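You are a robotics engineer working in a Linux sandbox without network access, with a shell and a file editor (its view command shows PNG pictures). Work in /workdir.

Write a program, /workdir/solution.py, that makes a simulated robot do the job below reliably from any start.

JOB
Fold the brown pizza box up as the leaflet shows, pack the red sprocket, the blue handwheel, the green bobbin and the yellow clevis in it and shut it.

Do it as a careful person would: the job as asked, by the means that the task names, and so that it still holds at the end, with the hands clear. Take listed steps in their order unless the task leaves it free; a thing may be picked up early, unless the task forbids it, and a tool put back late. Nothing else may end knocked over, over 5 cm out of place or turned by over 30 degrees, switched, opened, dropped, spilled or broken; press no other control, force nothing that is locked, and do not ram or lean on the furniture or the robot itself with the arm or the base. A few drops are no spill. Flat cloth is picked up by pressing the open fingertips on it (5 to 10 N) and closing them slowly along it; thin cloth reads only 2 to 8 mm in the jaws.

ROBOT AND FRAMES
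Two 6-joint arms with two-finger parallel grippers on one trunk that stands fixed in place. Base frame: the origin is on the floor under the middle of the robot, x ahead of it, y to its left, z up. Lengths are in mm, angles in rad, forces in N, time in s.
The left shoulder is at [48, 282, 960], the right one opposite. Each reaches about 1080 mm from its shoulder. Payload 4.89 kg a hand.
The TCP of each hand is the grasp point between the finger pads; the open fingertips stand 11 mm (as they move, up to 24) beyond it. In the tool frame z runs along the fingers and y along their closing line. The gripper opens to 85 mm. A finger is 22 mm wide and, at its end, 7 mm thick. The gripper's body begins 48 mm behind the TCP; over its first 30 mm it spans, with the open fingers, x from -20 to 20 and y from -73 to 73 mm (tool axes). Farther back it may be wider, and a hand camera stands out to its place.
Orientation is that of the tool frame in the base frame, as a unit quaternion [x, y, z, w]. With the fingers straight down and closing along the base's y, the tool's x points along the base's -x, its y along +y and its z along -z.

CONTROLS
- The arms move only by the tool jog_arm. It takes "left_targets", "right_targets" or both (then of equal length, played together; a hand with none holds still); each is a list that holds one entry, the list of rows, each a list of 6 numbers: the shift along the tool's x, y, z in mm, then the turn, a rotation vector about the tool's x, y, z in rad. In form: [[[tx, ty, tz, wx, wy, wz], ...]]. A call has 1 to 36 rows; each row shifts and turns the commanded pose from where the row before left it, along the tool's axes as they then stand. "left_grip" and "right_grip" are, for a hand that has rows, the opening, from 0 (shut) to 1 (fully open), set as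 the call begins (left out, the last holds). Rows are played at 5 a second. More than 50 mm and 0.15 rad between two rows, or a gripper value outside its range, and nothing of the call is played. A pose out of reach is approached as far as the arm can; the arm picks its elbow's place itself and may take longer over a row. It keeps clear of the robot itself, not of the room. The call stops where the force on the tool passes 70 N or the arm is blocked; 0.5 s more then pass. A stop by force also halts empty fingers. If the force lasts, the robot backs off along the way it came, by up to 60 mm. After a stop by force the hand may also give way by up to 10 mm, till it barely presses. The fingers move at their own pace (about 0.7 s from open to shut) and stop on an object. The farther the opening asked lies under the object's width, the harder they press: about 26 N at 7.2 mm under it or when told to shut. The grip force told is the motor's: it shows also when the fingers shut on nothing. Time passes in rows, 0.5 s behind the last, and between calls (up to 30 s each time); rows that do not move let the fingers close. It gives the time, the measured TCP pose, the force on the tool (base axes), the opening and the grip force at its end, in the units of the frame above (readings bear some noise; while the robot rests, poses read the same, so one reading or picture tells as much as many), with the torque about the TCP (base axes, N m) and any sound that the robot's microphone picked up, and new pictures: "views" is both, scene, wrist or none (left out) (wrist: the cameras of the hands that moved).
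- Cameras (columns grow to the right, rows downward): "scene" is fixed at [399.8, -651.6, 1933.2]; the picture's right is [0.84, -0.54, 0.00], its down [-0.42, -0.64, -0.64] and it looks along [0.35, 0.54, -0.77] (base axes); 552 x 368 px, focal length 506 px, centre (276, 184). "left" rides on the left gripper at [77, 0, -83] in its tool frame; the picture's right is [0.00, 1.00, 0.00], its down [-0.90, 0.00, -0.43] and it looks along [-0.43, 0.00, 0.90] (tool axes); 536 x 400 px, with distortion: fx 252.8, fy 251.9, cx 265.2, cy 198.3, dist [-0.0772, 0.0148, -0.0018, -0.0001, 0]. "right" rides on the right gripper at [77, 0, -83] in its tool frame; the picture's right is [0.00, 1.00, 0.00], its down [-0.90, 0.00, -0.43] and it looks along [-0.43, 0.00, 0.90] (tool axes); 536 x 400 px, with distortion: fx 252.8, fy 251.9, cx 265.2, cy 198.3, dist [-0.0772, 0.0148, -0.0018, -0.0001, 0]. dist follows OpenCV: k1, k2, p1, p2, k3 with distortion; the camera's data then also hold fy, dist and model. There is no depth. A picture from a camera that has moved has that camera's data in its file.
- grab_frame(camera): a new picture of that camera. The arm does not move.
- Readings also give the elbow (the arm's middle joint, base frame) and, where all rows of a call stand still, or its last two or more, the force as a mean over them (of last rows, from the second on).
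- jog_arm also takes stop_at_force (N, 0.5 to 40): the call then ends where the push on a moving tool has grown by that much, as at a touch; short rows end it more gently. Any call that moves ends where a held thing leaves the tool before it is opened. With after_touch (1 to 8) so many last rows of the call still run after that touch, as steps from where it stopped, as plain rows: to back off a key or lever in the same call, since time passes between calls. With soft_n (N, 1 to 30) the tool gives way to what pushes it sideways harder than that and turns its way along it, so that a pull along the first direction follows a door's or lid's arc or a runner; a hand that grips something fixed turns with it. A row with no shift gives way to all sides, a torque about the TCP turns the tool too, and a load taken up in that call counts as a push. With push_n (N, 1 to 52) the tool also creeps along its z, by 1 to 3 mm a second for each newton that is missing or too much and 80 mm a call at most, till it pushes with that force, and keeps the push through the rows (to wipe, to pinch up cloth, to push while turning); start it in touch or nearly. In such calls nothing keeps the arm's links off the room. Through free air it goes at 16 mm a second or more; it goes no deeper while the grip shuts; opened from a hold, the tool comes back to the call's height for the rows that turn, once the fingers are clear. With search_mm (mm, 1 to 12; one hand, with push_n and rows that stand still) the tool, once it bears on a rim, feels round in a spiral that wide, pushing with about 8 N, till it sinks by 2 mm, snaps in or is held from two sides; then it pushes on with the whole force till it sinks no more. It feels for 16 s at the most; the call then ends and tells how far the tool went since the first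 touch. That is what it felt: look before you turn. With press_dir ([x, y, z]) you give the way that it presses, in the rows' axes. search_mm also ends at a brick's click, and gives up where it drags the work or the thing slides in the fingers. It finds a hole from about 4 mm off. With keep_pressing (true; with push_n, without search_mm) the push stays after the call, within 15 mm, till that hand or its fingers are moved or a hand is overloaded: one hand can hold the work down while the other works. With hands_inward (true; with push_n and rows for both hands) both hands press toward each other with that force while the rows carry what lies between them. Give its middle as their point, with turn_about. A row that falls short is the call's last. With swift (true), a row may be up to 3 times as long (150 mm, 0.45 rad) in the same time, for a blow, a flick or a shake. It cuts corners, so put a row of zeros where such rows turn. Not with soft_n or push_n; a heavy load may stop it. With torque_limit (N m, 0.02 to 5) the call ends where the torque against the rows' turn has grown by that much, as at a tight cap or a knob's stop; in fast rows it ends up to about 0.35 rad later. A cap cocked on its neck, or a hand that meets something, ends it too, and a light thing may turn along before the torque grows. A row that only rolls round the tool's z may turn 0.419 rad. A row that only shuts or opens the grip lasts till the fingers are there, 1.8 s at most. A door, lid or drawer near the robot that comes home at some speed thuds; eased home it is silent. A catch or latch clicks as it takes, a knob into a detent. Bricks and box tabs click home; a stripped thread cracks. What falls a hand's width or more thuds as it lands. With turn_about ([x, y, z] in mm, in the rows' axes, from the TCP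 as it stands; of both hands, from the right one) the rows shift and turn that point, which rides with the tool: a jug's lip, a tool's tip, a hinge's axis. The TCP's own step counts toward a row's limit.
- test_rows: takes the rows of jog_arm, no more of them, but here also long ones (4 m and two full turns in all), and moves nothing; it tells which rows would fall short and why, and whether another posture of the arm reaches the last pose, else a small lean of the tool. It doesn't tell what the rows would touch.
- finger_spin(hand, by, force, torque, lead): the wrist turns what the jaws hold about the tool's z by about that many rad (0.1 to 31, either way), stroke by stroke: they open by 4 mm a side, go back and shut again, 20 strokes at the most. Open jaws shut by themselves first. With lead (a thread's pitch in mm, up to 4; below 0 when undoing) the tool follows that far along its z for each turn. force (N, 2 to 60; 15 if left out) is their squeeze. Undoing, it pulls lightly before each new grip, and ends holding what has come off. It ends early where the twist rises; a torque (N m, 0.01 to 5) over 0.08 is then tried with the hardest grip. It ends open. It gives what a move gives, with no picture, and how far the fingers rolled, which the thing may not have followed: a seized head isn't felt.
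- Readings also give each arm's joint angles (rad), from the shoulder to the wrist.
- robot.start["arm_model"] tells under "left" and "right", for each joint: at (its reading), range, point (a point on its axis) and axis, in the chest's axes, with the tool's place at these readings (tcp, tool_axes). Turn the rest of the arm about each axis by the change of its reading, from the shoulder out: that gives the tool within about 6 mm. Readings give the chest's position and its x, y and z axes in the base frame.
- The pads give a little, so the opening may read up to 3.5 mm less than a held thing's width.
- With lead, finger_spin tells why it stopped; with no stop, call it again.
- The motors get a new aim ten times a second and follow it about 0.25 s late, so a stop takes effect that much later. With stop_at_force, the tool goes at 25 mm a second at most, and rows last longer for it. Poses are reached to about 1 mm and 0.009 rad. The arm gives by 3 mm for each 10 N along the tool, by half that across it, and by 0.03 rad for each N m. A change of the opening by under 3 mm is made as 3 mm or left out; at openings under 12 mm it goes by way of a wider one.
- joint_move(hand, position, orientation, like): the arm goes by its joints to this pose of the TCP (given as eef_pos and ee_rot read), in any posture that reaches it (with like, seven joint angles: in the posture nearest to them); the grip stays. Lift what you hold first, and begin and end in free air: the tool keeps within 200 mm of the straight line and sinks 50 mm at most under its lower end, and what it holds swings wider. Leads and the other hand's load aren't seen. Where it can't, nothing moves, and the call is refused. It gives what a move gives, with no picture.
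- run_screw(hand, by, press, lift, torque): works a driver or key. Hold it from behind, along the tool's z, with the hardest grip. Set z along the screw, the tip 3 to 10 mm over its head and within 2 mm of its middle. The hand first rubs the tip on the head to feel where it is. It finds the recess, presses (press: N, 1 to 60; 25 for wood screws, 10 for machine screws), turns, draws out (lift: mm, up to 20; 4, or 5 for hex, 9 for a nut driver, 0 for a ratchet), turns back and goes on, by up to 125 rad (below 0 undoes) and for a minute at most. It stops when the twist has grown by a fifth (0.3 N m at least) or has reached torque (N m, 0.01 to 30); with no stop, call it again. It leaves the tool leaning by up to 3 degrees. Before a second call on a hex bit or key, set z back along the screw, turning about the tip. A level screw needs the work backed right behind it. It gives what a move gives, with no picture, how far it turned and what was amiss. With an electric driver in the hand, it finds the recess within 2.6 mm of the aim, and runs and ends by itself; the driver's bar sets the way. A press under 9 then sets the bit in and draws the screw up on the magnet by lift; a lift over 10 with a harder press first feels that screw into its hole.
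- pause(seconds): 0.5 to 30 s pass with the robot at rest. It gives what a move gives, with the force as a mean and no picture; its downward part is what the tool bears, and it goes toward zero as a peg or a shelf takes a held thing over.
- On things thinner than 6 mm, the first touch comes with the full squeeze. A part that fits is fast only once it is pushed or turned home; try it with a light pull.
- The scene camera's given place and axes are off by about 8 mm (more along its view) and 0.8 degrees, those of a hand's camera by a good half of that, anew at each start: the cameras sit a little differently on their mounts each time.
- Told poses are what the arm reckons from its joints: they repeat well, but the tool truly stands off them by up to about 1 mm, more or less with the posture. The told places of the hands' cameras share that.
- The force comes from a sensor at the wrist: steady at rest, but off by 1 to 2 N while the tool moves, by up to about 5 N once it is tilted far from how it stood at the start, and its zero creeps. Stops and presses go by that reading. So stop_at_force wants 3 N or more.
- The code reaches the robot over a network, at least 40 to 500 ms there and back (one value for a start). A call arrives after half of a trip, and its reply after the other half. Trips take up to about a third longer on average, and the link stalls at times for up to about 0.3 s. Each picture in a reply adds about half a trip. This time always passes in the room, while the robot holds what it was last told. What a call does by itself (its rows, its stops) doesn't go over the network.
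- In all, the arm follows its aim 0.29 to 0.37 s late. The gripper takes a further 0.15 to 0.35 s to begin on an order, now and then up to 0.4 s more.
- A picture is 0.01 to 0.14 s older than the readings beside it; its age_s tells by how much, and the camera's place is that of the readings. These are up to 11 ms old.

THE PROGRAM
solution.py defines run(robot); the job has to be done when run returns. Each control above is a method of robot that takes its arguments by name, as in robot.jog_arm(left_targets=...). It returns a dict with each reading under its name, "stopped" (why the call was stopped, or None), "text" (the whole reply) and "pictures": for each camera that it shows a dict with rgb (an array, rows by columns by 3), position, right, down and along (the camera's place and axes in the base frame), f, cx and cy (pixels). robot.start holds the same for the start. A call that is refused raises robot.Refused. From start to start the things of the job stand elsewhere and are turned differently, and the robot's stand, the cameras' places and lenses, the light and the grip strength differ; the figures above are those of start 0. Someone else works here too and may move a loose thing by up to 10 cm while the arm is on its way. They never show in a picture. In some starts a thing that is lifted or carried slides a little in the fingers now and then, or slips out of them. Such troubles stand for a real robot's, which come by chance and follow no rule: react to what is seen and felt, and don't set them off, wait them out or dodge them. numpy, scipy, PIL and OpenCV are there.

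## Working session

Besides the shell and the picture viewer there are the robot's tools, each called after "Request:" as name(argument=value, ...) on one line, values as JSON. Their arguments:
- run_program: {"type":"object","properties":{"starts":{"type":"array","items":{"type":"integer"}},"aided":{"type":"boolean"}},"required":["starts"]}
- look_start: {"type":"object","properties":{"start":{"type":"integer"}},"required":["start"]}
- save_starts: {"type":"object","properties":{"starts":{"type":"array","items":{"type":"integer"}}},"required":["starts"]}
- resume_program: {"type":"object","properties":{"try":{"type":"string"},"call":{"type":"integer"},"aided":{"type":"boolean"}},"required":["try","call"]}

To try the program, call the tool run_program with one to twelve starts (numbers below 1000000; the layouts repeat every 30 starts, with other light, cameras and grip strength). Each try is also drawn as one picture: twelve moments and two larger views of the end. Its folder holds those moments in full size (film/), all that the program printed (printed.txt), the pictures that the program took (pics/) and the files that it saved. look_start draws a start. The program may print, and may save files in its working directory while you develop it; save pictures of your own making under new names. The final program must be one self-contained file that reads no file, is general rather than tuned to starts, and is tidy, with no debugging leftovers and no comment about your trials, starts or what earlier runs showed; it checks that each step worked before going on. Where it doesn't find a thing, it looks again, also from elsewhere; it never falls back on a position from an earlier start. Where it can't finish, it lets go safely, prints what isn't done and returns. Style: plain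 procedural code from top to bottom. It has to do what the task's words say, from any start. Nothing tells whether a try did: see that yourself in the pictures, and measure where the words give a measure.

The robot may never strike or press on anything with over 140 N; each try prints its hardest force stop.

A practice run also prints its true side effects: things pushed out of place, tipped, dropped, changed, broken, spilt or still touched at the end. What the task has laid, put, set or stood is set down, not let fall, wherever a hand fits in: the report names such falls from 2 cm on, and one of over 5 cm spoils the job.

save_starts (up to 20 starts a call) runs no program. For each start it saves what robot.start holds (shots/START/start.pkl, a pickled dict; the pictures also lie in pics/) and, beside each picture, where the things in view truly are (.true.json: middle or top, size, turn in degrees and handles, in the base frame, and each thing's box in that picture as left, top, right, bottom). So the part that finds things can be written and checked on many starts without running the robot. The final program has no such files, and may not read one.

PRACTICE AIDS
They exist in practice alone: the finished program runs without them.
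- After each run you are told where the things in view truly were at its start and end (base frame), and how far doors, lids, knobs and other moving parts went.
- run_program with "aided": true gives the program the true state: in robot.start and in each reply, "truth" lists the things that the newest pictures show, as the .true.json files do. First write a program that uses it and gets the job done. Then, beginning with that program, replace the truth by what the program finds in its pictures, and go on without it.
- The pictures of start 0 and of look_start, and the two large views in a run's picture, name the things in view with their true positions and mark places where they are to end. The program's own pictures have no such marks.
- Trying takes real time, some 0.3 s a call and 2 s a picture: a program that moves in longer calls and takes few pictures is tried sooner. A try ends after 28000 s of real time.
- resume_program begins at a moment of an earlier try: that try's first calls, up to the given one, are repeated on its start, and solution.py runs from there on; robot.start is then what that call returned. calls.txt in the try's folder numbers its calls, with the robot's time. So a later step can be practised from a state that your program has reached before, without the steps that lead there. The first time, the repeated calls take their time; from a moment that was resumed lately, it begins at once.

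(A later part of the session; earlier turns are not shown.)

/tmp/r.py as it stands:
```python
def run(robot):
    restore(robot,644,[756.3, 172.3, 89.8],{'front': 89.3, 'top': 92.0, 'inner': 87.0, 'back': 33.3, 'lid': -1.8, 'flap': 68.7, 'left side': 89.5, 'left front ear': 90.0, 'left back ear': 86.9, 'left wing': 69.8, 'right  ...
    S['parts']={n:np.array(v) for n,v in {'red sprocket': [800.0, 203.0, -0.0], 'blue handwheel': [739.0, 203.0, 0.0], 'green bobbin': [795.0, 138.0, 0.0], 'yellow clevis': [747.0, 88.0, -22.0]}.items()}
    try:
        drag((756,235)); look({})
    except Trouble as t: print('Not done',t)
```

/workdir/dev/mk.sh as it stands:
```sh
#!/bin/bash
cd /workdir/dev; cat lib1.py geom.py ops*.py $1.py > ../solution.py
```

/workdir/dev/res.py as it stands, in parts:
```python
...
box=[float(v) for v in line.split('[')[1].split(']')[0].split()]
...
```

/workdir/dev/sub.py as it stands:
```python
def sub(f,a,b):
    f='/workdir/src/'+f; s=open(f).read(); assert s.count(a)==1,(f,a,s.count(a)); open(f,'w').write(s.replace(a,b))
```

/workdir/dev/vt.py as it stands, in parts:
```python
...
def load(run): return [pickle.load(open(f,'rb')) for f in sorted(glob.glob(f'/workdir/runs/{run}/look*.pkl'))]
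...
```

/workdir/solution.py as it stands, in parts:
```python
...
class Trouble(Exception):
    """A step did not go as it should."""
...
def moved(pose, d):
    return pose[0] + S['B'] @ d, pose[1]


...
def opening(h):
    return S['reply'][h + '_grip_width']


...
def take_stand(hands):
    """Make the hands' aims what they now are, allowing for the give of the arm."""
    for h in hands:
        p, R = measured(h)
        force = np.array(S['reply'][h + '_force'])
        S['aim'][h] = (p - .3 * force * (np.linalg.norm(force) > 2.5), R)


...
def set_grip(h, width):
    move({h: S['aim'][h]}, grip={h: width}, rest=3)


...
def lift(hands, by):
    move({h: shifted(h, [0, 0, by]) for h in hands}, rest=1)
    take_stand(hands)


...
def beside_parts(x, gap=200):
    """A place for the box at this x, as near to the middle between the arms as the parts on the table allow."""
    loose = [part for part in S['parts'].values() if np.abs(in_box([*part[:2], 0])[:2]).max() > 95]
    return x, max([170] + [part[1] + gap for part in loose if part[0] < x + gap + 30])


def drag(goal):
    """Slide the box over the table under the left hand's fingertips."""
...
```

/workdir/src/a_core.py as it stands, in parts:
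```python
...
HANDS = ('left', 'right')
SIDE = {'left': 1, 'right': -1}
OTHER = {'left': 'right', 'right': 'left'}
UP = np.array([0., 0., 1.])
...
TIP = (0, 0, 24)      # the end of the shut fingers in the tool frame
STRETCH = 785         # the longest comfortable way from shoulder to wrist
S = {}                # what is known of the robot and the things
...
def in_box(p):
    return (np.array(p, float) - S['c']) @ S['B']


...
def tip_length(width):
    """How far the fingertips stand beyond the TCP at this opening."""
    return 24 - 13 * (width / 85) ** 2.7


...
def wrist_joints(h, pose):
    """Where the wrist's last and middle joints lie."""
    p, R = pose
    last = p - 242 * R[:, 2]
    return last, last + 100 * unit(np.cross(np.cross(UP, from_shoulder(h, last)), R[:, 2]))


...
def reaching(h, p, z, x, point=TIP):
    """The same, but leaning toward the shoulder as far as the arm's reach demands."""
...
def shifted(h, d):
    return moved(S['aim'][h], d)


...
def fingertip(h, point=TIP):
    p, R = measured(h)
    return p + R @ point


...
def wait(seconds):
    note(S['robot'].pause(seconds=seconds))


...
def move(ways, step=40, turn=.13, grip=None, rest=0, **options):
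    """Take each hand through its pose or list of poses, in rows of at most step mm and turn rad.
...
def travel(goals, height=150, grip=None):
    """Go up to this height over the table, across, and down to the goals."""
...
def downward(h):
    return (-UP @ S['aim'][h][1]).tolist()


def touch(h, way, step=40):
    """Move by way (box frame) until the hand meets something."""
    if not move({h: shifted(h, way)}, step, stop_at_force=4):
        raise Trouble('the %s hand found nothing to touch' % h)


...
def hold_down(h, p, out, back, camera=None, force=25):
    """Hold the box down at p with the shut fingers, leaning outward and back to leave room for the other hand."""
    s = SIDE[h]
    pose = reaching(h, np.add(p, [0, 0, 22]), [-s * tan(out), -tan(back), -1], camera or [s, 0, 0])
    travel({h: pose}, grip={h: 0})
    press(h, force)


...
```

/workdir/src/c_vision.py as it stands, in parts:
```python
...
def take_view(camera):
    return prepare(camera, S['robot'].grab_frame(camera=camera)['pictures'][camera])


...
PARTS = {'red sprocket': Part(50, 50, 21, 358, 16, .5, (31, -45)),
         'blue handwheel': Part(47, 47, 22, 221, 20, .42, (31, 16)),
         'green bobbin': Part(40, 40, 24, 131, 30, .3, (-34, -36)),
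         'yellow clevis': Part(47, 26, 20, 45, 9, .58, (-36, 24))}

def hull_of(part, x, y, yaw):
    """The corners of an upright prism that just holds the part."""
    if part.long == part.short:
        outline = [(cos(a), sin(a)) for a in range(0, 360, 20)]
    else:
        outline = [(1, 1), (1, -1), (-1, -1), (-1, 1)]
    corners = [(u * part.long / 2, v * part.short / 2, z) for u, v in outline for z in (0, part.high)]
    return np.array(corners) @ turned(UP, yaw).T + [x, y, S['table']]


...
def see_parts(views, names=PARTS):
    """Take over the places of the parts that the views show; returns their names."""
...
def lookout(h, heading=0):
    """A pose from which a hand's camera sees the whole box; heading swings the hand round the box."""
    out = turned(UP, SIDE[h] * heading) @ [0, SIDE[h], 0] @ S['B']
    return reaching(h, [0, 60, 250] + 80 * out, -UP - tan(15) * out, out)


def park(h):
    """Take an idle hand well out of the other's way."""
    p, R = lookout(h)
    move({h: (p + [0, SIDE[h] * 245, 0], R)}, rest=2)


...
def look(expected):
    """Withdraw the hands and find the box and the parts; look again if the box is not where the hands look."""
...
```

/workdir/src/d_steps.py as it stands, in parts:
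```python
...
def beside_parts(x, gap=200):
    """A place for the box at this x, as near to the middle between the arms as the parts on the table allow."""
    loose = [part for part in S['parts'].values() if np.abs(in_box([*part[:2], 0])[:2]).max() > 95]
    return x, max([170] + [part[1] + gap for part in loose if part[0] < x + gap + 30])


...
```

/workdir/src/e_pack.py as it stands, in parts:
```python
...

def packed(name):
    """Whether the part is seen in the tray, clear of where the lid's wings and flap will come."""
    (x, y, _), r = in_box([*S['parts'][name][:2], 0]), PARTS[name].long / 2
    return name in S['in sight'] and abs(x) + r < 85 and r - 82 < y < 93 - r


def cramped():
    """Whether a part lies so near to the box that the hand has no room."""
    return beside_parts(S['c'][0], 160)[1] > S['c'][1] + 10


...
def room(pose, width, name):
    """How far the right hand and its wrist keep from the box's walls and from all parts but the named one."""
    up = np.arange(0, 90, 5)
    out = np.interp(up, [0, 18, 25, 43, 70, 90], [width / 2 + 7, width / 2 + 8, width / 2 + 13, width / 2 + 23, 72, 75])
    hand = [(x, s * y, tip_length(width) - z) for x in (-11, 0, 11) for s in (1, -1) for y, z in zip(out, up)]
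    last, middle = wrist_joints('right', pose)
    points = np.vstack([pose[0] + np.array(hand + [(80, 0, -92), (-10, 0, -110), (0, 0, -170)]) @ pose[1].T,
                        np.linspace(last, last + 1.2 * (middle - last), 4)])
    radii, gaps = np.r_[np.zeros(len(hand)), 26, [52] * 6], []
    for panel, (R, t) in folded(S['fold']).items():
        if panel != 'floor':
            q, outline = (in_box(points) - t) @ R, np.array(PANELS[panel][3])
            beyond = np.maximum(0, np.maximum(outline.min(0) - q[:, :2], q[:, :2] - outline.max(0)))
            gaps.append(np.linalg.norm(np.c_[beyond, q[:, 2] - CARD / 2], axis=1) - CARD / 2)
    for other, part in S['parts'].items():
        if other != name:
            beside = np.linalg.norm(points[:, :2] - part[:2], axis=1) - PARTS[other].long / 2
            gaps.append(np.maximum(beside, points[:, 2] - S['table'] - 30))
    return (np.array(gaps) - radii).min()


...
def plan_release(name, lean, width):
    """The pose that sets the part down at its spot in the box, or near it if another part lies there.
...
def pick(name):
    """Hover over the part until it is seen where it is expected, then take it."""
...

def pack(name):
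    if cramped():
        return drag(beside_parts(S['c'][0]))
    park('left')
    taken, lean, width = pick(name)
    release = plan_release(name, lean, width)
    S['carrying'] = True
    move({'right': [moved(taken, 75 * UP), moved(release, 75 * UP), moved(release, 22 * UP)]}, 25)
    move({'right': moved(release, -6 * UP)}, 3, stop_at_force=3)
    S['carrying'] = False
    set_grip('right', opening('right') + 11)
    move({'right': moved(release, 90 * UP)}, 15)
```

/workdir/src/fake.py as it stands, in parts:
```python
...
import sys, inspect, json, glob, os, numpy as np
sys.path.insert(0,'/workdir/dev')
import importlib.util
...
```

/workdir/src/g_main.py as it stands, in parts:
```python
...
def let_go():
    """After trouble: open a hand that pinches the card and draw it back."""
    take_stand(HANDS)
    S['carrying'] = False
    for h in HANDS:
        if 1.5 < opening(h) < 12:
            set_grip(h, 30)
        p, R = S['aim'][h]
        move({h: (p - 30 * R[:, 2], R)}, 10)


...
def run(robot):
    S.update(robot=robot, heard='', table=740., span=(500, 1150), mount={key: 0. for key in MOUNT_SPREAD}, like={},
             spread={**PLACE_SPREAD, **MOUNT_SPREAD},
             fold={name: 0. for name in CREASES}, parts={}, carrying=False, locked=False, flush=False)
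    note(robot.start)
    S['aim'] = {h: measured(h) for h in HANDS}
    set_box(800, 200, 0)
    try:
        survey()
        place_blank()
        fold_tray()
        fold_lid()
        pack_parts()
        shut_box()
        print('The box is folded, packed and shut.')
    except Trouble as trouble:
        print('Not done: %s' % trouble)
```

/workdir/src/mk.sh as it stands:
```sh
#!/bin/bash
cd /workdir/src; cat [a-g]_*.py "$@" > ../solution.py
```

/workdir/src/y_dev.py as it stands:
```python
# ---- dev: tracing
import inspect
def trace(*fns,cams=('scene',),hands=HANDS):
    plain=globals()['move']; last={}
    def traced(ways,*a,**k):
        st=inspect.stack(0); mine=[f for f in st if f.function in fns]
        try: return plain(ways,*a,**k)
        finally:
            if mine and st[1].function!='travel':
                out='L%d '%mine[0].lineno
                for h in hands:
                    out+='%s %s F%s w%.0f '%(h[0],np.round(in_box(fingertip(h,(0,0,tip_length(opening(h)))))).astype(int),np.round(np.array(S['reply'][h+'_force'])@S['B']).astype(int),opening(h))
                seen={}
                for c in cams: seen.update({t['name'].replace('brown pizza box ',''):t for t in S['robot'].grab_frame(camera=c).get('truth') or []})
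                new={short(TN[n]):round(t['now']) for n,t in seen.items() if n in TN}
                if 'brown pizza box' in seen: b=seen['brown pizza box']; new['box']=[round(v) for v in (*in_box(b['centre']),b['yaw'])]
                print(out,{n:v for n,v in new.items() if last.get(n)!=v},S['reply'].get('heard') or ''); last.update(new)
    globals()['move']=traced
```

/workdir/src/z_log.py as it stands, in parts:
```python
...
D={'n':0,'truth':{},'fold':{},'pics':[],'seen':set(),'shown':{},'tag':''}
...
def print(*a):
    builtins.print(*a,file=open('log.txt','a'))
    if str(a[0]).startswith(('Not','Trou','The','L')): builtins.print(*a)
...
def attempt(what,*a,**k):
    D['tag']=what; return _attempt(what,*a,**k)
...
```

```bash
cd /workdir && cp -r src src_v41 && cat > /tmp/e.py <<'E'
import sys; sys.path.insert(0,'/workdir/dev')
from sub import sub
f='/workdir/src/e_pack.py'
sub(f,'''def packed(name):
    """Whether the part is seen in the tray, clear of where the lid's wings and flap will come."""
    (x, y, _), r = in_box([*S['parts'][name][:2], 0]), PARTS[name].long / 2
''','''def packed(name):
    """Whether the part is seen in the tray, clear of where the lid's wings and flap will come."""
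    (x, y), r = place_in_box(name), PARTS[name].long / 2
''')
sub(f,'''    last, middle = wrist_joints('right', pose)
''','''    hand += [(0, y, tip_length(width) - 9) for y in np.arange(-width / 2, width / 2, 3)]
    last, middle = wrist_joints('right', pose)
''')
sub(f,'''def pack(name):
    if cramped():
''','''def look_down_on(name):
    """Find a part at the box from straight above, since it may lie on the rim or on another part."""
    h = 'left' if place_in_box(name)[0] > 0 else 'right'
    park(OTHER[h])
    for _ in range(2):
        move({h: reaching(h, [*place_in_box(name), 260], -UP, [SIDE[h], 0, 0], CAMERA)}, rest=2)
        see_parts([take_view(h)], [name])


def nudge(name):
    """Slide a part that cannot be grasped to its spot, under a fingertip, while the other hand holds the box."""
    place, goal = place_in_box(name), np.array(PARTS[name].spot)
    h = 'left' if place[0] > 0 else 'right'
    s, aim = SIDE[h], np.clip(place, -74, 74) if from_middle(name) < 84 else place
    move({g: lookout(g) for g in HANDS})
    hold_down(OTHER[h], [-s * 70, -93, 52], 25, 0, force=15)
    travel({h: reaching(h, [*aim, 95], -UP, [s, 0, 0])}, grip={h: 0})
    touch(h, [0, 0, -95], 3)
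    if in_box(fingertip(h))[2] < 40 and from_middle(name) > 92:
        goal = place * 1.5
    move({h: shifted(h, [*(goal - place), 0])}, 4, push_n=5, press_dir=downward(h))


def pack(name):
    if from_middle(name) < 150:
        look_down_on(name)
    if from_middle(name) < 108:
        return nudge(name)
    if cramped():
''')
f='/workdir/src/d_steps.py'
sub(f,"""[part for part in S['parts'].values() if np.abs(in_box([*part[:2], 0])[:2]).max() > 95]""","""[part for name, part in S['parts'].items() if from_middle(name) > 95]""")
f='/workdir/src/c_vision.py'
sub(f,'''def hull_of(''','''def place_in_box(name):
    return in_box([*S['parts'][name][:2], 0])[:2]


def from_middle(name):
    """How far the part lies from the middle of the box's floor, sideways or lengthways."""
    return np.abs(place_in_box(name)).max()


def hull_of(''')
sub('/workdir/src/a_core.py','''STRETCH = 785 ''','''CAMERA = (77, 0, -83)  # about where a hand's camera sits in it
STRETCH = 785 ''')
E
python3 /tmp/e.py; cat dev/sub.py; python3 dev/res.py 041_start197 30 "look({})
trace('nudge',cams=('right',))
attempt('packing the yellow clevis', lambda: pack('yellow clevis'), {}, lambda: packed('yellow clevis'), 3)
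print('L',D['truth']['yellow clevis'])"; sed -n 110,290p src/d_steps.py
```

```text
def sub(f,a,b):
    f='/workdir/src/'+f; s=open(f).read(); assert s.count(a)==1,(f,a,s.count(a)); open(f,'w').write(s.replace(a,b))
30  902s packing the yellow clevis q0.97 [756.3 172.3  89.8] e[-1  0  0]
call ['348', '349']
    def on_side(a):
        lean = np.clip(a - 70, 0, 20)
        gap = 1.5 + 22 * max(0, sin(a - 180 + lean))
        return finger(91.5 + 38 * cos(a) + gap * sin(a), 1.5 + 38 * sin(a) - gap * cos(a), lean)
    hold_down(OTHER[h], [-s * 25, -30, CARD], 25, 10 if s > 0 else 0)
    travel({h: finger(150, 5)}, grip={h: 0})
    move({h: [finger(137, 6), finger(130, 17), finger(120, 27)] + [on_side(a) for a in [*range(60, 146, 10), 146]]}, 6)
    wait(7)
    move({h: [on_side(a) for a in range(146, 65, -15)] + [finger(118, 45), finger(118, 100)]}, 15)


def fold_ear(side, end):
    """Lead an ear round its crease with a fingertip, far past square, and hold it there."""
    s, e = SIDE[side], 1 if end == 'back' else -1
    h = side if end == 'back' else 'left'

    def on_ear(a, z=10):
        along, out = np.array([-s * sin(a), e * cos(a), 0]), np.array([s * cos(a), e * sin(a), 0])
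        return reaching(h, [s * 91.5, e * 93.2, z] + 44 * along + 1.5 * out, -UP - tan(6) * out, e * out, (-11 * e, 0, 24))
    if end == 'back':
        hold_down(OTHER[h], [-s * 25, -30, CARD], 25, 10 if s > 0 else 0)
    else:
        hold_down('right', [-10, 30, CARD], 15, 30)
    travel({h: on_ear(-32)}, grip={h: 0})
    move({h: [on_ear(a) for a in [*range(-20, 146, 10), 146]]}, 8)
    wait(5)
    move({h: [on_ear(a) for a in range(146, 60, -10)] + [on_ear(62), on_ear(62, 80)]}, 15)


def square_sides():
    """Nudge both sides upright again; folding the ears has pulled them outward."""
    def both(x):
        return {h: reaching(h, [SIDE[h] * x, 20, 30], -UP, [SIDE[h], 0, 0], (-11, 0, 20)) for h in HANDS}
    travel(both(130), grip={h: 34 for h in HANDS})
    move(both(92), 6, rest=8)
    move(both(115), 6)


def raise_front():
    """Tip the blank over the table's edge, get a finger under its front and fold the front wall up."""
    def finger(p):
        return reaching('left', p, [-sin(55), 0, -cos(55)], [-cos(55), 0, sin(55)], (11, 0, 24))

    def under_front(a, r=82):
        along, up = np.array([0, -cos(a), sin(a)]), np.array([0, sin(a), cos(a)])
        return finger([70, -96.5, 1.5] + r * along - up * (1.5 + 17 * cos(a) ** 2 + 7 * sin(a)))
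    behind = in_box([S['edge'], S['c'][1], 0])[1] + 113
    travel({'right': at([0, behind, 15], [tan(15), 0, -1], [0, 1, 0]), 'left': finger([115, -165, 23])}, grip={h: 0 for h in HANDS})
    move({'right': shifted('right', [0, -3, -46])}, 4, rest=2)
    move({'left': shifted('left', [-45, 0, 0])}, 8)
    move({'right': shifted('right', [0, 3, 46])}, 5)
    hold_down('right', [10, 42, CARD], 20, 22, [0, 1, 0])
    move({'left': [under_front(a) for a in range(30, 91, 6)]}, 8)
    wait(5)
    move({'left': [under_front(a) for a in range(90, 39, -10)] + [under_front(40, 120), finger([150, -160, 130])]}, 15)


def knee(front):
    """The crease of the inner wall, with the front wall at this angle."""
    return np.array([12, -96.5 - 49 * cos(front) - 6.7 * cos(front + 8), 1.5 + 49 * sin(front) + 6.7 * sin(front + 8)])


def pinch(h):
    """Shut the fingers on a panel."""
    set_grip(h, 0)
    if opening(h) < CARD / 2:
        raise Trouble('the %s hand missed the card' % h)


def curl_front():
    """Pinch the inner wall and bend it over toward the tray."""
    def on_inner(front, tilt, r=17):
        along = np.array([0, sin(tilt), cos(tilt)])
        return at(knee(front) + r * along, -along, [1, 0, 0])
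    hold_down('right', [-34, 10, CARD], 33, 8)
    front = S['fold']['front']
    outside = [12, -115 - 103.5 * cos(front), min(66, 103.5 * sin(front) - 15)]
    travel({'left': reaching('left', outside, -UP, [1, 0, 0], (0, 42.5, 11))}, grip={'left': 85})
    move({'left': on_inner(90, 0)}, 8)
    pinch('left')
    move({'left': [on_inner(*k) for k in [(80, 3), (70, 7), (60, 15), (54, 25), (52, 38), (52, 52)]]}, 4, .08)
    wait(5)
    move({'left': [on_inner(52, 30), on_inner(54, 10)]}, 6)
    set_grip('left', 45)
    move({'left': on_inner(54, 10, 75)})


def lock_front():
    """Roll the inner wall down into the tray, then press on the wall's top and pinch it until its tabs click."""
    def hand(p, point=(0, -22.5, 22)):
        return reaching('left', p, -UP, [1, 0, 0], point)

    def on_inner(tilt):
        along, out, extra = np.array([0, sin(tilt), cos(tilt)]), np.array([0, -cos(tilt), sin(tilt)]), 7 * (tilt < 90)
        return hand(knee(86) + (34 + extra) * along + 1.5 * out - [0, extra, 0])

    def astride(width, y, z):
        return hand([12, y, z], (0, max(width, 10) / 2, tip_length(width) - 1))
    hold_down('right', [-34, 10, CARD], 33, 8)
    if S['fold']['top'] + S['fold']['inner'] < 85:
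        travel({'left': hand([12, -150, 80])}, grip={'left': 45})
        move({'left': [hand([12, -110, 82]), hand([12, -85, 82]), on_inner(65)]}, 6)
        move({'left': [on_inner(tilt) for tilt in (75, 85, 95, 105, 115, 124)]}, 4)
    else:
        travel({'left': astride(85, -150, 38)}, grip={'left': 85})
        move({'left': [astride(85, -125, 38), astride(85, -99, 45)]}, 4)
        for width, z in ((70, 46), (57, 45), (45, 40)):
            move({'left': astride(width, -100, z)}, 2, grip={'left': width}, rest=1)
    for width, y, z in ((33, -103, 33), (24, -100, 25), (19, -99, 20)):
        move({'left': astride(width, y, z)}, 2, grip={'left': width}, rest=1)
    lift(['right'], 80)
    travel({'right': reaching('right', [-66, -92, 72], [tan(33), -tan(5), -1], [0, 1, 0])}, 80)
    S['heard'] = ''
    for _ in range(5):
        move({'left': astride(0, -98, 24)}, grip={'left': 0}, rest=5)
        press('right', 40)
        move({'left': astride(0, -98, 12)}, 1.5, rest=5)
        if S['heard'].count('click') > 1:
            break
        move({'left': astride(17, -98, 18)}, grip={'left': 17}, rest=10)
        lift(['right'], 40)
    S['locked'] = 'click' in S['heard']
    set_grip('left', 30)


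# ---------------------------------------------------------------- folding the lid

def through(pose_at, keys, step=7):
    """The poses along a line through these sets of angles."""
    poses = []
    for a, b in zip(np.array(keys, float), np.array(keys[1:], float)):
        n = int(max(np.abs(b - a).max(), abs((b - a).sum())) / step) + 1
        poses += [pose_at(*(a + (b - a) * u)) for u in np.arange(1, n + 1) / n]
    return poses


def raise_back():
    """Lift the overhanging lid from below until the back wall stands."""
    def under_lid(a, x=107, r=118, lower=0):
        along, up = np.array([0, cos(a), sin(a)]), np.array([0, -sin(a), cos(a)])
        p = [x, 96.5, 1.5] + r * along - up * (1.5 + lower + 17 * cos(a) ** 2 + 7 * sin(a))
        return at(p, [-sin(48), 0, -cos(48)], [-cos(48), 0, sin(48)], (11, 0, 24))
    hold_down('right', [0, -25, CARD], 25, 0)
    travel({'left': under_lid(-4, 150, lower=10)}, grip={'left': 0})
    move({'left': [under_lid(-4, lower=10)] + [under_lid(a) for a in range(0, 91, 6)]}, 12)
    wait(4)
    move({'left': [under_lid(a) for a in range(90, 19, -10)] + [under_lid(18, 160)]}, 20)


def fold_by_pinch(h, name, spot, out, camera, bent, rest):
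    """Pinch a panel at spot, coming from the direction out (both on the flat blank), and bend it far past square.

    bent and rest are the angles of back wall, lid and this panel at the height of the bend and when it is let go.
    """
    def holding(back, lid, angle, away=0):
        R, t = folded({'back': back, 'lid': lid, name: angle})[name]
        return at(R @ (np.array([*spot, CARD / 2]) + away * np.array([*out, 0])) + t, -R @ [*out, 0], R @ [*camera, 0])
    now = (S['fold']['back'], S['fold']['lid'], S['fold'][name])
    hold_down(OTHER[h], [0, -26, CARD], 25, 0)
    travel({h: holding(*now, 55)}, 260, {h: 85})
    move({h: holding(*now, -7)}, 15)
    move({h: holding(*now)}, grip={h: 25}, rest=2)
    pinch(h)
    move({h: through(holding, [now, bent])}, 25)
    wait(6)
    move({h: through(holding, [bent, rest])}, 25)
    set_grip(h, 25)
    move({h: holding(*rest, 75)}, 20)


def fold_wing(h):
    s = SIDE[h]
    fold_by_pinch(h, h + ' wing', (s * 106, 255), (s * cos(38), sin(38)), (-s, 0), (40, 8, 118), (38, 3, 70))


def fold_flap():
    fold_by_pinch('right', 'flap', (-20, 345), (-sin(25), cos(25)), (-1, 0), (24, 2, 118), (32, 2, 68))Traceback (most recent call last):
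  File "/tmp/e.py", line 4, in <module>
    sub(f,'''def packed(name):
    ~~~^^^^^^^^^^^^^^^^^^^^^^^
        """Whether the part is seen in the tray, clear of where the lid's wings and flap will come."""
        ^^^^^^^^^^^^^^^^^^^^^^^^^^^^^^^^^^^^^^^^^^^^^^^^^^^^^^^^^^^^^^^^^^^^^^^^^^^^^^^^^^^^^^^^^^^^^^
    ...<3 lines>...
        (x, y), r = place_in_box(name), PARTS[name].long / 2
        ^^^^^^^^^^^^^^^^^^^^^^^^^^^^^^^^^^^^^^^^^^^^^^^^^^^^
    ''')
    ^^^^
  File "/workdir/dev/sub.py", line 2, in sub
    f='/workdir/src/'+f; s=open(f).read(); assert s.count(a)==1,(f,a,s.count(a)); open(f,'w').write(s.replace(a,b))
                           ~~~~^^^
FileNotFoundError: [Errno 2] No such file or directory: '/workdir/src//workdir/src/e_pack.py'
```

Request:
resume_program(try="041_start197", call=349, aided=true)

```text
start 197: the program ran to its end; ended at 980 s after 39 calls; force stops 0; side effects: order box left side is still touched; order clevis is still touched; picture: runs/043_start197/film.png
truly, at the start (base frame, mm): brown pizza box middle [806.0, 233.0, 741.0], turned 165.0 degrees; red sprocket middle [1003.0, -400.0, 750.0], turned 153.0 degrees; brown pizza box inside top [806.0, 231.0, 743.0], turned 165.0 degrees; blue handwheel middle [1025.0, -158.0, 751.0], turned -5.0 degrees; green bobbin middle [820.0, -320.0, 752.0], turned 124.0 degrees; yellow clevis middle [827.0, -404.0, 750.0], turned -127.0 degrees; brown pizza box right back ear middle [662.0, 147.0, 741.0], turned to 0.0 degrees (shut 90.0, open 0.0); brown pizza box right side middle [694.0, 264.0, 741.0], turned to 0.0 degrees (shut 90.0, open 0.0); brown pizza box right lid wing middle [640.0, 29.0, 741.0], turned to 0.0 degrees (shut 90.0, open 0.0);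 brown pizza box lid flap middle [714.0, -103.0, 741.0], turned to 0.0 degrees (shut 90.0, open 0.0); brown pizza box back wall middle [774.0, 116.0, 741.0], turned to -0.0 degrees (shut 90.0, open 0.0); brown pizza box right front ear middle [726.0, 382.0, 741.0], turned to -0.0 degrees (shut 90.0, open 0.0); brown pizza box lid middle [744.0, 4.0, 741.0], turned to 0.0 degrees (shut 90.0, open 0.0)
truly, at the end (base frame, mm): brown pizza box middle [629.0, -131.0, 1055.0], turned -90.0 degrees; red sprocket middle [566.0, -143.0, 1046.0], turned 34.0 degrees; brown pizza box inside top [630.0, -131.0, 1057.0], turned -90.0 degrees; blue handwheel middle [611.0, -145.0, 1062.0], turned -166.0 degrees; green bobbin middle [560.0, -91.0, 1046.0], turned -16.0 degrees; yellow clevis middle [639.0, -51.0, 1075.0], turned 180.0 degrees; brown pizza box left side middle [621.0, -40.0, 1080.0], turned to 89.3 degrees (shut 90.0, open 0.0); brown pizza box left back ear middle [712.0, -68.0, 1110.0], turned to 85.0 degrees (shut 90.0, open 0.0); brown pizza box left front ear middle [533.0, -69.0, 1049.0], turned to 89.6 degrees (shut 90.0, open 0.0); brown pizza box back wall middle [734.0, -132.0, 1106.0], turned to 37.7 degrees (shut 90.0, open 0.0); brown pizza box inner wall middle [536.0, -132.0, 1049.0], turned to 87.0 degrees (shut 90.0, open 0.0); brown pizza box wall top middle [525.0, -132.0, 1071.0], turned to 92.2 degrees (shut 90.0, open 0.0); brown pizza box right back ear middle [712.0, -196.0, 1108.0], turned to 85.1 degrees (shut 90.0, open 0.0); brown pizza box right side middle [622.0, -224.0, 1077.0], turned to 89.4 degrees (shut 90.0, open 0.0); brown pizza box left lid wing middle [786.0, -39.0, 1217.0], turned to 68.2 degrees (shut 90.0, open 0.0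); brown pizza box lid middle [799.0, -133.0, 1203.0], turned to -0.7 degrees (shut 90.0, open 0.0)
truly, parts that move: brown pizza box right back ear turns from 90 (shut) to 0 (open) degrees: 0 at the start, 0 to 85.3 on the way, 85.1 at the end; brown pizza box right side turns from 90 (shut) to 0 (open) degrees: 0 at the start, 0 to 89.4 on the way, 89.4 at the end; brown pizza box right lid wing turns from 90 (shut) to 0 (open) degrees: 0 at the start, 0 to 68.4 on the way, 68.3 at the end; brown pizza box lid flap turns from 90 (shut) to 0 (open) degrees: 0 at the start, 0 to 68.6 on the way, 68.6 at the end; brown pizza box back wall turns from 90 (shut) to 0 (open) degrees: -0 at the start, -0 to 38.9 on the way, 37.7 at the end; brown pizza box right front ear turns from 90 (shut) to 0 (open) degrees: -0 at the start, -0 to 89.6 on the way, 89.6 at the end; brown pizza box lid turns from 90 (shut) to 0 (open) degrees: 0 at the start, -2.4 to 0 on the way, -0.7 at the end; brown pizza box left lid wing turns from 90 (shut) to 0 (open) degrees: 68.5 at the start, 68.2 to 68.5 on the way, 68.2 at the end
Trouble while packing the yellow clevis: stopped in row 3 (right hand): the held thing left the tool; the commanded pose is now the measured one
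Not done the box could not be found
```

```bash
cd /workdir && sed -i "s#/workdir/src/##" /tmp/e.py && cat >> /tmp/e.py <<'E'
sub('g_main.py','''    """After trouble: open a hand that pinches the card and draw it back."""
    take_stand(HANDS)
    S['carrying'] = False
''','''    """After trouble: set down what is still carried, open a hand that pinches the card and draw the hands back."""
    take_stand(HANDS)
    if S['carrying']:
        S['carrying'] = False
        set_grip('right', 0)
        if opening('right') > 12:
            move({'right': shifted('right', -110 * UP)}, 3, stop_at_force=3)
            set_grip('right', opening('right') + 11)
''')
E
python3 /tmp/e.py && python3 dev/res.py 041_start197 30 "look({})
trace('nudge',cams=('right',))
attempt('packing the yellow clevis', lambda: pack('yellow clevis'), {}, lambda: packed('yellow clevis'), 3)
print('L',D['truth']['yellow clevis'])" && grep -c nudge solution.py
```

```text
30  902s packing the yellow clevis q0.97 [756.3 172.3  89.8] e[-1  0  0]
call ['348', '349']
3
```

Request:
resume_program(try="041_start197", call=349, aided=true)

```text
start 197: the program ran to its end; ended at 998 s after 67 calls; force stops 0; side effects: none; picture: runs/044_start197/film.png
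truly, at the start (base frame, mm): brown pizza box middle [806.0, 233.0, 741.0], turned 165.0 degrees; red sprocket middle [1003.0, -400.0, 750.0], turned 153.0 degrees; brown pizza box inside top [806.0, 231.0, 743.0], turned 165.0 degrees; blue handwheel middle [1025.0, -158.0, 751.0], turned -5.0 degrees; green bobbin middle [820.0, -320.0, 752.0], turned 124.0 degrees; yellow clevis middle [827.0, -404.0, 750.0], turned -127.0 degrees; brown pizza box right back ear middle [662.0, 147.0, 741.0], turned to 0.0 degrees (shut 90.0, open 0.0); brown pizza box right side middle [694.0, 264.0, 741.0], turned to 0.0 degrees (shut 90.0, open 0.0); brown pizza box right lid wing middle [640.0, 29.0, 741.0], turned to 0.0 degrees (shut 90.0, open 0.0); brown pizza box lid flap middle [714.0, -103.0, 741.0], turned to 0.0 degrees (shut 90.0, open 0.0); brown pizza box back wall middle [774.0, 116.0, 741.0], turned to -0.0 degrees (shut 90.0, open 0.0); brown pizza box right front ear middle [726.0, 382.0, 741.0], turned to -0.0 degrees (shut 90.0, open 0.0); brown pizza box lid middle [744.0, 4.0, 741.0], turned to 0.0 degrees (shut 90.0, open 0.0)
truly, at the end (base frame, mm): brown pizza box middle [758.0, 173.0, 741.0], turned 89.0 degrees; red sprocket middle [801.0, 204.0, 753.0], turned -156.0 degrees; brown pizza box inside top [756.0, 173.0, 743.0], turned 89.0 degrees; blue handwheel middle [740.0, 204.0, 754.0], turned 20.0 degrees; green bobbin middle [796.0, 139.0, 755.0], turned 162.0 degrees; yellow clevis middle [744.0, 99.0, 756.0], turned -5.0 degrees; brown pizza box right lid wing middle [547.0, 271.0, 830.0], turned to 68.4 degrees (shut 90.0, open 0.0); brown pizza box left lid wing middle [545.0, 83.0, 830.0], turned to 68.5 degrees (shut 90.0, open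 0.0); brown pizza box right back ear middle [663.0, 239.0, 766.0], turned to 84.1 degrees (shut 90.0, open 0.0); brown pizza box left back ear middle [661.0, 111.0, 766.0], turned to 84.4 degrees (shut 90.0, open 0.0); brown pizza box right side middle [759.0, 265.0, 766.0], turned to 89.4 degrees (shut 90.0, open 0.0); brown pizza box left side middle [756.0, 82.0, 766.0], turned to 89.6 degrees (shut 90.0, open 0.0); brown pizza box lid middle [540.0, 177.0, 813.0], turned to -1.3 degrees (shut 90.0, open 0.0); brown pizza box back wall middle [640.0, 175.0, 754.0], turned to 31.3 degrees (shut 90.0, open 0.0); brown pizza box lid flap middle [464.0, 178.0, 878.0], turned to 68.6 degrees (shut 90.0, open 0.0); brown pizza box wall top middle [851.0, 172.0, 790.0], turned to 92.1 degrees (shut 90.0, open 0.0)
truly, parts that move: brown pizza box right back ear turns from 90 (shut) to 0 (open) degrees: 0 at the start, 0 to 84.3 on the way, 84.1 at the end; brown pizza box right side turns from 90 (shut) to 0 (open) degrees: 0 at the start, 0 to 89.4 on the way, 89.4 at the end; brown pizza box right lid wing turns from 90 (shut) to 0 (open) degrees: 0 at the start, 0 to 68.4 on the way, 68.4 at the end; brown pizza box lid flap turns from 90 (shut) to 0 (open) degrees: 0 at the start, 0 to 68.6 on the way, 68.6 at the end; brown pizza box back wall turns from 90 (shut) to 0 (open) degrees: -0 at the start, -0 to 32.5 on the way, 31.3 at the end; brown pizza box right front ear turns from 90 (shut) to 0 (open) degrees: -0 at the start, -0 to -0 on the way, -0 at the end; brown pizza box lid turns from 90 (shut) to 0 (open) degrees: 0 at the start, -1.3 to 0 on the way, -1.3 at the end; brown pizza box left lid wing turns from 90 (shut) to 0 (open) degrees: 68.5 at the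 start, 68.5 to 68.5 on the way, 68.5 at the end
L1082 l [ 80  60 249] F[-1  1  0] w0 r [-80  59 249] F[ 0 -1  0] w0  {'lw': 68, 'rw': 68, 'lbe': 84, 'rbe': 84, 'ls': 89, 'rs': 89, 'lid': -1, 'flap': 69, 'back': 32, 'top': 92, 'box': [0, -1, 1, 90]} 
L1083 l [ 71 -93  57] F[-1  2  1] w0 r [-80  60 249] F[ 1 -1  0] w0  {'inner': 87, 'front': 89} 
L1083 l [ 71 -93  56] F[-1  6 16] w0 r [-80  60 250] F[ 1 -1  0] w0  {'box': [0, -1, 2, 90]} 
L1085 l [ 71 -93  56] F[-2  7 16] w0 r [-75  12  74] F[0 0 0] w0  {} 
L1088 l [ 71 -93  57] F[-2  6 14] w0 r [-31  25  51] F[0 0 0] w0  {'rfe': 90, 'box': [1, -1, 2, 90]} 
L1082 l [ 80  61 250] F[0 1 0] w0 r [-80  59 250] F[ 0 -1  0] w0  {'box': [0, -1, 1, 90]} 
L1083 l [ 71 -92  57] F[-1  2  0] w0 r [-80  59 250] F[ 1 -1  0] w0  {} 
L1083 l [ 71 -92  56] F[-2  6 16] w0 r [-80  60 250] F[ 1 -1  0] w0  {'box': [0, -1, 2, 89]} 
L1085 l [ 71 -93  56] F[-1  5 16] w0 r [-74  14  72] F[0 0 0] w0  {} 
L1088 l [ 71 -93  56] F[-2  5 16] w0 r [-34  24  53] F[0 0 0] w0  {'rs': 90} 
L1082 l [ 81  60 250] F[-1  1  0] w0 r [-79  59 249] F[1 0 0] w0  {'box': [0, 0, 1, 89]} 
L1083 l [ 69 -94  57] F[-1  2  1] w0 r [-79  59 250] F[ 0 -1  0] w0  {} 
L1083 l [ 69 -94  56] F[-1  6 14] w0 r [-79  60 250] F[ 0 -1  0] w0  {'box': [0, 0, 2, 89]} 
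L1085 l [ 69 -95  56] F[-1  5 14] w0 r [-73  13  70] F[0 0 0] w0  {'box': [0, -1, 2, 89]} 
L1088 l [ 69 -95  56] F[-2  6 16] w0 r [-33  23  51] F[0 0 1] w0  {} 
Not done packing the yellow clevis did not work
```

```bash
cd /workdir && grep -v '^L' runs/044_start197/log.txt; cat > /tmp/v.py <<'E'
import pickle,cv2,numpy as np,glob,sys
run=sys.argv[1]; ims=[]
for f in sorted(glob.glob(f'runs/{run}/look*.pkl')):
    d=pickle.load(open(f,'rb')); t=d['truth'].get(sys.argv[2] if len(sys.argv)>2 else 'yellow clevis')
    print(f[-6:-4],t and (t['centre'],t['yaw'],t['tilt']),[p['name'] for p in d['pics']])
E
python3 /tmp/v.py 044_start197; ls runs/044_start197/pics | head -50; tail -30 runs/044_start197/calls.txt
```

```text
 0  906s  q0.97 [756.2 172.3  89.8] e[-1  0  0]
    parts r 0.85 [-1  2] b 0.80 [ 0 -1] g 0.93 [ 1 -3] y 0.89 [  4 -37]
    parts y 0.61 [-1  8]
    parts y 0.74 [-3  4]
 3  937s packing the yellow clevis q0.97 [756.5 172.6  89.6] e[-1  0  0]
    parts r 0.84 [-1  2] b 0.82 [1 2] g 0.93 [ 1 -2] y 0.89 [  3 -37]
    parts y 0.61 [0 7]
    parts y 0.78 [-3  7]
 6  966s packing the yellow clevis q0.96 [756.7 172.9  89.4] e[0 0 0]
    parts r 0.86 [-1  2] b 0.81 [ 1 -1] g 0.93 [ 1 -3] y 0.87 [  3 -34]
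    parts y 0.63 [0 6]
    parts y 0.78 [-2  6]
 9  997s packing the yellow clevis q0.98 [757.3 173.2  89.1] e[-1  0  0]
    parts r 0.86 [-1  1] b 0.81 [1 3] g 0.93 [ 1 -4] y 0.84 [ 0 -6]
Not done packing the yellow clevis did not work
00 ([747.0, 88.0, 792.0], -22.0, 48) ['left', 'right']
01 ([747.0, 88.0, 792.0], -22.0, 48) ['right']
02 ([747.0, 88.0, 792.0], -22.0, 48) ['right']
03 ([746.0, 90.0, 792.0], -19.0, 48) ['left', 'right']
04 ([746.0, 90.0, 792.0], -19.0, 48) ['right']
05 ([746.0, 90.0, 792.0], -19.0, 48) ['right']
06 ([745.0, 91.0, 792.0], -17.0, 52) ['left', 'right']
07 ([745.0, 91.0, 792.0], -17.0, 52) ['right']
08 ([745.0, 91.0, 792.0], -17.0, 52) ['right']
09 ([744.0, 99.0, 756.0], -5.0, 90) ['left', 'right']
403_right.json
403_right.png
406_left.json
406_left.png
407_right.json
407_right.png
410_right.json
410_right.png
412_right.json
412_right.png
414_right.json
414_right.png
417_right.json
417_right.png
419_right.json
419_right.png
422_right.json
422_right.png
424_right.json
424_right.png
427_left.json
427_left.png
428_right.json
428_right.png
431_right.json
431_right.png
433_right.json
433_right.png
435_right.json
435_right.png
439_right.json
439_right.png
441_right.json
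441_right.png
444_right.json
444_right.png
446_right.json
446_right.png
449_left.json
449_left.png
450_right.json
450_right.png
453_right.json
453_right.png
455_right.json
455_right.png
457_right.json
457_right.png
460_right.json
460_right.png
387 955.5 s jog_arm
388 958.3 s jog_arm
389 958.4 s grab_frame
390 961.5 s jog_arm
391 961.6 s grab_frame
392 964.5 s jog_arm
393 966.0 s jog_arm
394 966.1 s grab_frame
395 966.5 s grab_frame
396 969.6 s jog_arm
397 971.5 s jog_arm
398 971.7 s grab_frame
399 973.4 s jog_arm
400 973.5 s grab_frame
401 976.7 s jog_arm
402 976.9 s grab_frame
403 980.1 s jog_arm
404 981.9 s jog_arm
405 982.1 s grab_frame
406 983.7 s jog_arm
407 983.8 s grab_frame
408 985.6 s jog_arm
409 988.5 s jog_arm
410 988.6 s grab_frame
411 991.6 s jog_arm
412 991.8 s grab_frame
413 995.4 s jog_arm
414 997.0 s jog_arm
415 997.2 s grab_frame
416 997.5 s grab_frame
```

```bash
cd /workdir && cat > /tmp/e.py <<'E'
import sys; sys.path.insert(0,'/workdir/dev')
from sub import sub
f='e_pack.py'
sub(f,'''    """Whether the part is seen in the tray, clear of where the lid's wings and flap will come."""
    (x, y), r = place_in_box(name), PARTS[name].long / 2
    return name in S['in sight'] and abs(x) + r < 85 and r - 82 < y < 93 - r
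''','''    """Whether the part is seen in the tray, not on another one and clear of where the lid's wings and flap will come."""
    (x, y), r = place_in_box(name), PARTS[name].long / 2
    alone = all(np.linalg.norm(place_in_box(other) - (x, y)) > (PARTS[name].short + PARTS[other].short) / 2 - 8
                for other in PARTS if other != name)
    return name in S['in sight'] and alone and abs(x) + r < 85 and r - 82 < y < 93 - r
''')
sub(f,'''    hand += [(0, y, tip_length(width) - 9) for y in np.arange(-width / 2, width / 2, 3)]
''','')
sub(f,'''        if cramped():
            raise Trouble('a part lies too near''','''        if cramped() or from_middle(name) < 150:
            raise Trouble('a part lies too near''')
s=open('src/e_pack.py').read()
s=s[:s.index('def look_down_on')]+'''def set_down(h, most):
    """Lower what the hand carries until it stands, and open the fingers a little."""
    move({h: shifted(h, -most * UP)}, 3, stop_at_force=3)
    S['carrying'] = None
    set_grip(h, opening(h) + 11)


def look_down_on(name):
    """Find a part at the box from straight above, since it may lie on the rim or on another part."""
    h = 'left' if place_in_box(name)[0] > 0 else 'right'
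    park(OTHER[h])
    for _ in range(2):
        move({h: reaching(h, [*place_in_box(name), 260], -UP, [SIDE[h], 0, 0], CAMERA)}, rest=2)
        see_parts([take_view(h)], [name])
    move({h: lookout(h) for h in HANDS})


def retrieve(name):
    """Bring a part that has fallen at the box to its spot: lift it off the rim, or slide it under a fingertip."""
    place = place_in_box(name)
    h, way = 'left' if place[0] > 0 else 'right', np.r_[PARTS[name].spot - place, 0]
    aim = np.clip(place, -74, 74) if from_middle(name) < 84 else place
    hold_down(OTHER[h], [-SIDE[h] * 70, -93, 52], 25, 0, force=15)
    travel({h: reaching(h, [*aim, 95], -UP, [SIDE[h], 0, 0])}, grip={h: 0})
    touch(h, -95 * UP, 3)
    top = in_box(fingertip(h))[2]
    if top > 58:
        lift([h], 10)
        set_grip(h, 80)
        move({h: shifted(h, (44 - top) * UP)}, 3, stop_at_force=5)
        set_grip(h, 0)
        S['carrying'] = h
        move({h: [shifted(h, 45 * UP), shifted(h, way + 45 * UP)]}, 10)
        set_down(h, 95)
    else:
        outside = top < 45 and from_middle(name) > 92
        move({h: shifted(h, np.r_[place / 2, 0] if outside else way)}, 4, push_n=5, press_dir=downward(h))


def pack(name):
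    if from_middle(name) < 150:
        look_down_on(name)
    if from_middle(name) < 108:
        return retrieve(name)
    if cramped():
        return drag(beside_parts(S['c'][0]))
    park('left')
    taken, lean, width = pick(name)
    release = plan_release(name, lean, width)
    S['carrying'] = 'right'
    move({'right': [moved(taken, 75 * UP), moved(release, 75 * UP), moved(release, 22 * UP)]}, 25)
    set_down('right', 28)
    move({'right': moved(release, 90 * UP)}, 15)
'''
open('src/e_pack.py','w').write(s)
sub('g_main.py','''    if S['carrying']:
        S['carrying'] = False
        set_grip('right', 0)
        if opening('right') > 12:
            move({'right': shifted('right', -110 * UP)}, 3, stop_at_force=3)
            set_grip('right', opening('right') + 11)
    for h in HANDS:
''','''    carrier, S['carrying'] = S['carrying'], None
    if carrier:
        set_grip(carrier, 0)
        if opening(carrier) > 12:
            set_down(carrier, 110)
    for h in HANDS:
''')
sub('g_main.py','carrying=False','carrying=None')
E
python3 /tmp/e.py && python3 dev/res.py 041_start197 30 "look({})
trace('retrieve',cams=('right',),hands=['right'])
attempt('packing the yellow clevis', lambda: pack('yellow clevis'), {}, lambda: packed('yellow clevis'), 3)
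print('L',D['truth']['yellow clevis'])" && grep -c retrieve solution.py
```

```text
30  902s packing the yellow clevis q0.97 [756.3 172.3  89.8] e[-1  0  0]
call ['348', '349']
3
```

Request:
resume_program(try="041_start197", call=349, aided=true)

```text
start 197: the program ran to its end; ended at 954 s after 36 calls; force stops 0; side effects: none; picture: runs/045_start197/film.png
truly, at the start (base frame, mm): brown pizza box middle [806.0, 233.0, 741.0], turned 165.0 degrees; red sprocket middle [1003.0, -400.0, 750.0], turned 153.0 degrees; brown pizza box inside top [806.0, 231.0, 743.0], turned 165.0 degrees; blue handwheel middle [1025.0, -158.0, 751.0], turned -5.0 degrees; green bobbin middle [820.0, -320.0, 752.0], turned 124.0 degrees; yellow clevis middle [827.0, -404.0, 750.0], turned -127.0 degrees; brown pizza box right back ear middle [662.0, 147.0, 741.0], turned to 0.0 degrees (shut 90.0, open 0.0); brown pizza box right side middle [694.0, 264.0, 741.0], turned to 0.0 degrees (shut 90.0, open 0.0); brown pizza box right lid wing middle [640.0, 29.0, 741.0], turned to 0.0 degrees (shut 90.0, open 0.0); brown pizza box lid flap middle [714.0, -103.0, 741.0], turned to 0.0 degrees (shut 90.0, open 0.0); brown pizza box back wall middle [774.0, 116.0, 741.0], turned to -0.0 degrees (shut 90.0, open 0.0); brown pizza box right front ear middle [726.0, 382.0, 741.0], turned to -0.0 degrees (shut 90.0, open 0.0); brown pizza box lid middle [744.0, 4.0, 741.0], turned to 0.0 degrees (shut 90.0, open 0.0)
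truly, at the end (base frame, mm): brown pizza box middle [758.0, 172.0, 741.0], turned 90.0 degrees; red sprocket middle [800.0, 203.0, 753.0], turned -155.0 degrees; brown pizza box inside top [756.0, 172.0, 743.0], turned 90.0 degrees; blue handwheel middle [739.0, 203.0, 754.0], turned 21.0 degrees; green bobbin middle [796.0, 138.0, 755.0], turned 163.0 degrees; yellow clevis middle [732.0, 145.0, 756.0], turned -9.0 degrees; brown pizza box right lid wing middle [547.0, 267.0, 831.0], turned to 68.4 degrees (shut 90.0, open 0.0); brown pizza box left lid wing middle [547.0, 79.0, 831.0], turned to 68.5 degrees (shut 90.0, open 0.0); brown pizza box right back ear middle [662.0, 237.0, 766.0], turned to 84.3 degrees (shut 90.0, open 0.0); brown pizza box left back ear middle [661.0, 108.0, 766.0], turned to 84.3 degrees (shut 90.0, open 0.0); brown pizza box right side middle [758.0, 264.0, 766.0], turned to 89.4 degrees (shut 90.0, open 0.0); brown pizza box left side middle [757.0, 80.0, 766.0], turned to 89.5 degrees (shut 90.0, open 0.0); brown pizza box lid middle [541.0, 173.0, 814.0], turned to -1.2 degrees (shut 90.0, open 0.0); brown pizza box back wall middle [640.0, 173.0, 755.0], turned to 31.9 degrees (shut 90.0, open 0.0); brown pizza box lid flap middle [465.0, 173.0, 881.0], turned to 68.6 degrees (shut 90.0, open 0.0); brown pizza box wall top middle [851.0, 172.0, 790.0], turned to 92.2 degrees (shut 90.0, open 0.0)
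truly, parts that move: brown pizza box right back ear turns from 90 (shut) to 0 (open) degrees: 0 at the start, 0 to 84.3 on the way, 84.3 at the end; brown pizza box right side turns from 90 (shut) to 0 (open) degrees: 0 at the start, 0 to 89.4 on the way, 89.4 at the end; brown pizza box right lid wing turns from 90 (shut) to 0 (open) degrees: 0 at the start, 0 to 68.4 on the way, 68.4 at the end; brown pizza box lid flap turns from 90 (shut) to 0 (open) degrees: 0 at the start, 0 to 68.6 on the way, 68.6 at the end; brown pizza box back wall turns from 90 (shut) to 0 (open) degrees: -0 at the start, -0 to 32.5 on the way, 31.9 at the end; brown pizza box right front ear turns from 90 (shut) to 0 (open) degrees: -0 at the start, -0 to -0 on the way, -0 at the end; brown pizza box lid turns from 90 (shut) to 0 (open) degrees: 0 at the start, -1.2 to 0 on the way, -1.2 at the end; brown pizza box left lid wing turns from 90 (shut) to 0 (open) degrees: 68.5 at the start, 68.5 to 68.5 on the way, 68.5 at the end
L1091 r [-81  60 250] F[ 0 -1  0] w0  {'top': 92, 'inner': 87, 'front': 89, 'ls': 89, 'lbe': 84, 'rs': 89, 'back': 32, 'rw': 68, 'rbe': 84, 'lid': -1, 'box': [0, -1, 1, 90]} 
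L1091 r [-81  60 251] F[ 0 -1  0] w0  {'box': [0, -1, 2, 90]} 
L1093 r [-75  12  74] F[0 0 0] w0  {} 
L1096 r [-75  12  84] F[-1  0  0] w0  {} 
L1097 r [-75  11  95] F[0 0 0] w80  {} 
L1098 r [-75  11  65] F[0 0 0] w80  {'rfe': 90, 'box': [1, -1, 2, 90]} 
L1099 r [-75  11  55] F[-1  1  3] w27  {'rs': 90, 'box': [0, -1, 1, 90]} 
L1101 r [-30  23  99] F[-1  0  0] w27  {'box': [0, -2, 2, 90]} 
L1102 r [-30  23  36] F[0 0 0] w27  {} 
L1102 r [-30  22  37] F[0 0 0] w38  {} 
L {'name': 'yellow clevis', 'centre': [732.0, 145.0, 756.0], 'size': [47.0, 26.0, 20.0], 'yaw': -9.0, 'tilt': 90, 'foot_top_z': [743.0, 769.0]}
```

```bash
cd /workdir; cat >> src/y_dev.py <<'E'
def tell(name):
    t=D['truth'][name]; print('L',name,np.round(in_box(t['centre'])).astype(int),'tilt',t['tilt'],S['c'][:2].round(),round(S['yaw']))
def drop(letter,xy):
    name=[n for n in PARTS if n[0]==letter][0]
    park('left'); taken,lean,width=pick(name); release=plan_release(name,lean,width)
    over=moved(release,[*np.subtract(xy,PARTS[name].spot),75])
    move({'right':[moved(taken,75*UP),moved(over,[-30,0,0])]},25); move({'right':moved(over,[10,0,0])},20,grip={'right':85}); wait(1)
    look({}); tell(name)
    if not packed(name): attempt('packing the '+name,lambda:pack(name),{},lambda:packed(name),6)
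    tell(name)
E
sed -i "s/carrying=False/carrying=None/" src/z_log.py
python3 dev/res.py 041_start197 21 "look({})
drop('r',(-260,-40)); drop('b',(-68,20)); drop('g',(22,-42)); drop('y',(-110,10))
pack_parts(); shut_box(); print('The end')"
```

```text
21  763s folding the flap q0.97 [756.1 172.2  89.8] e[-1  0  0] flap 69/69
call ['286', '287']
```

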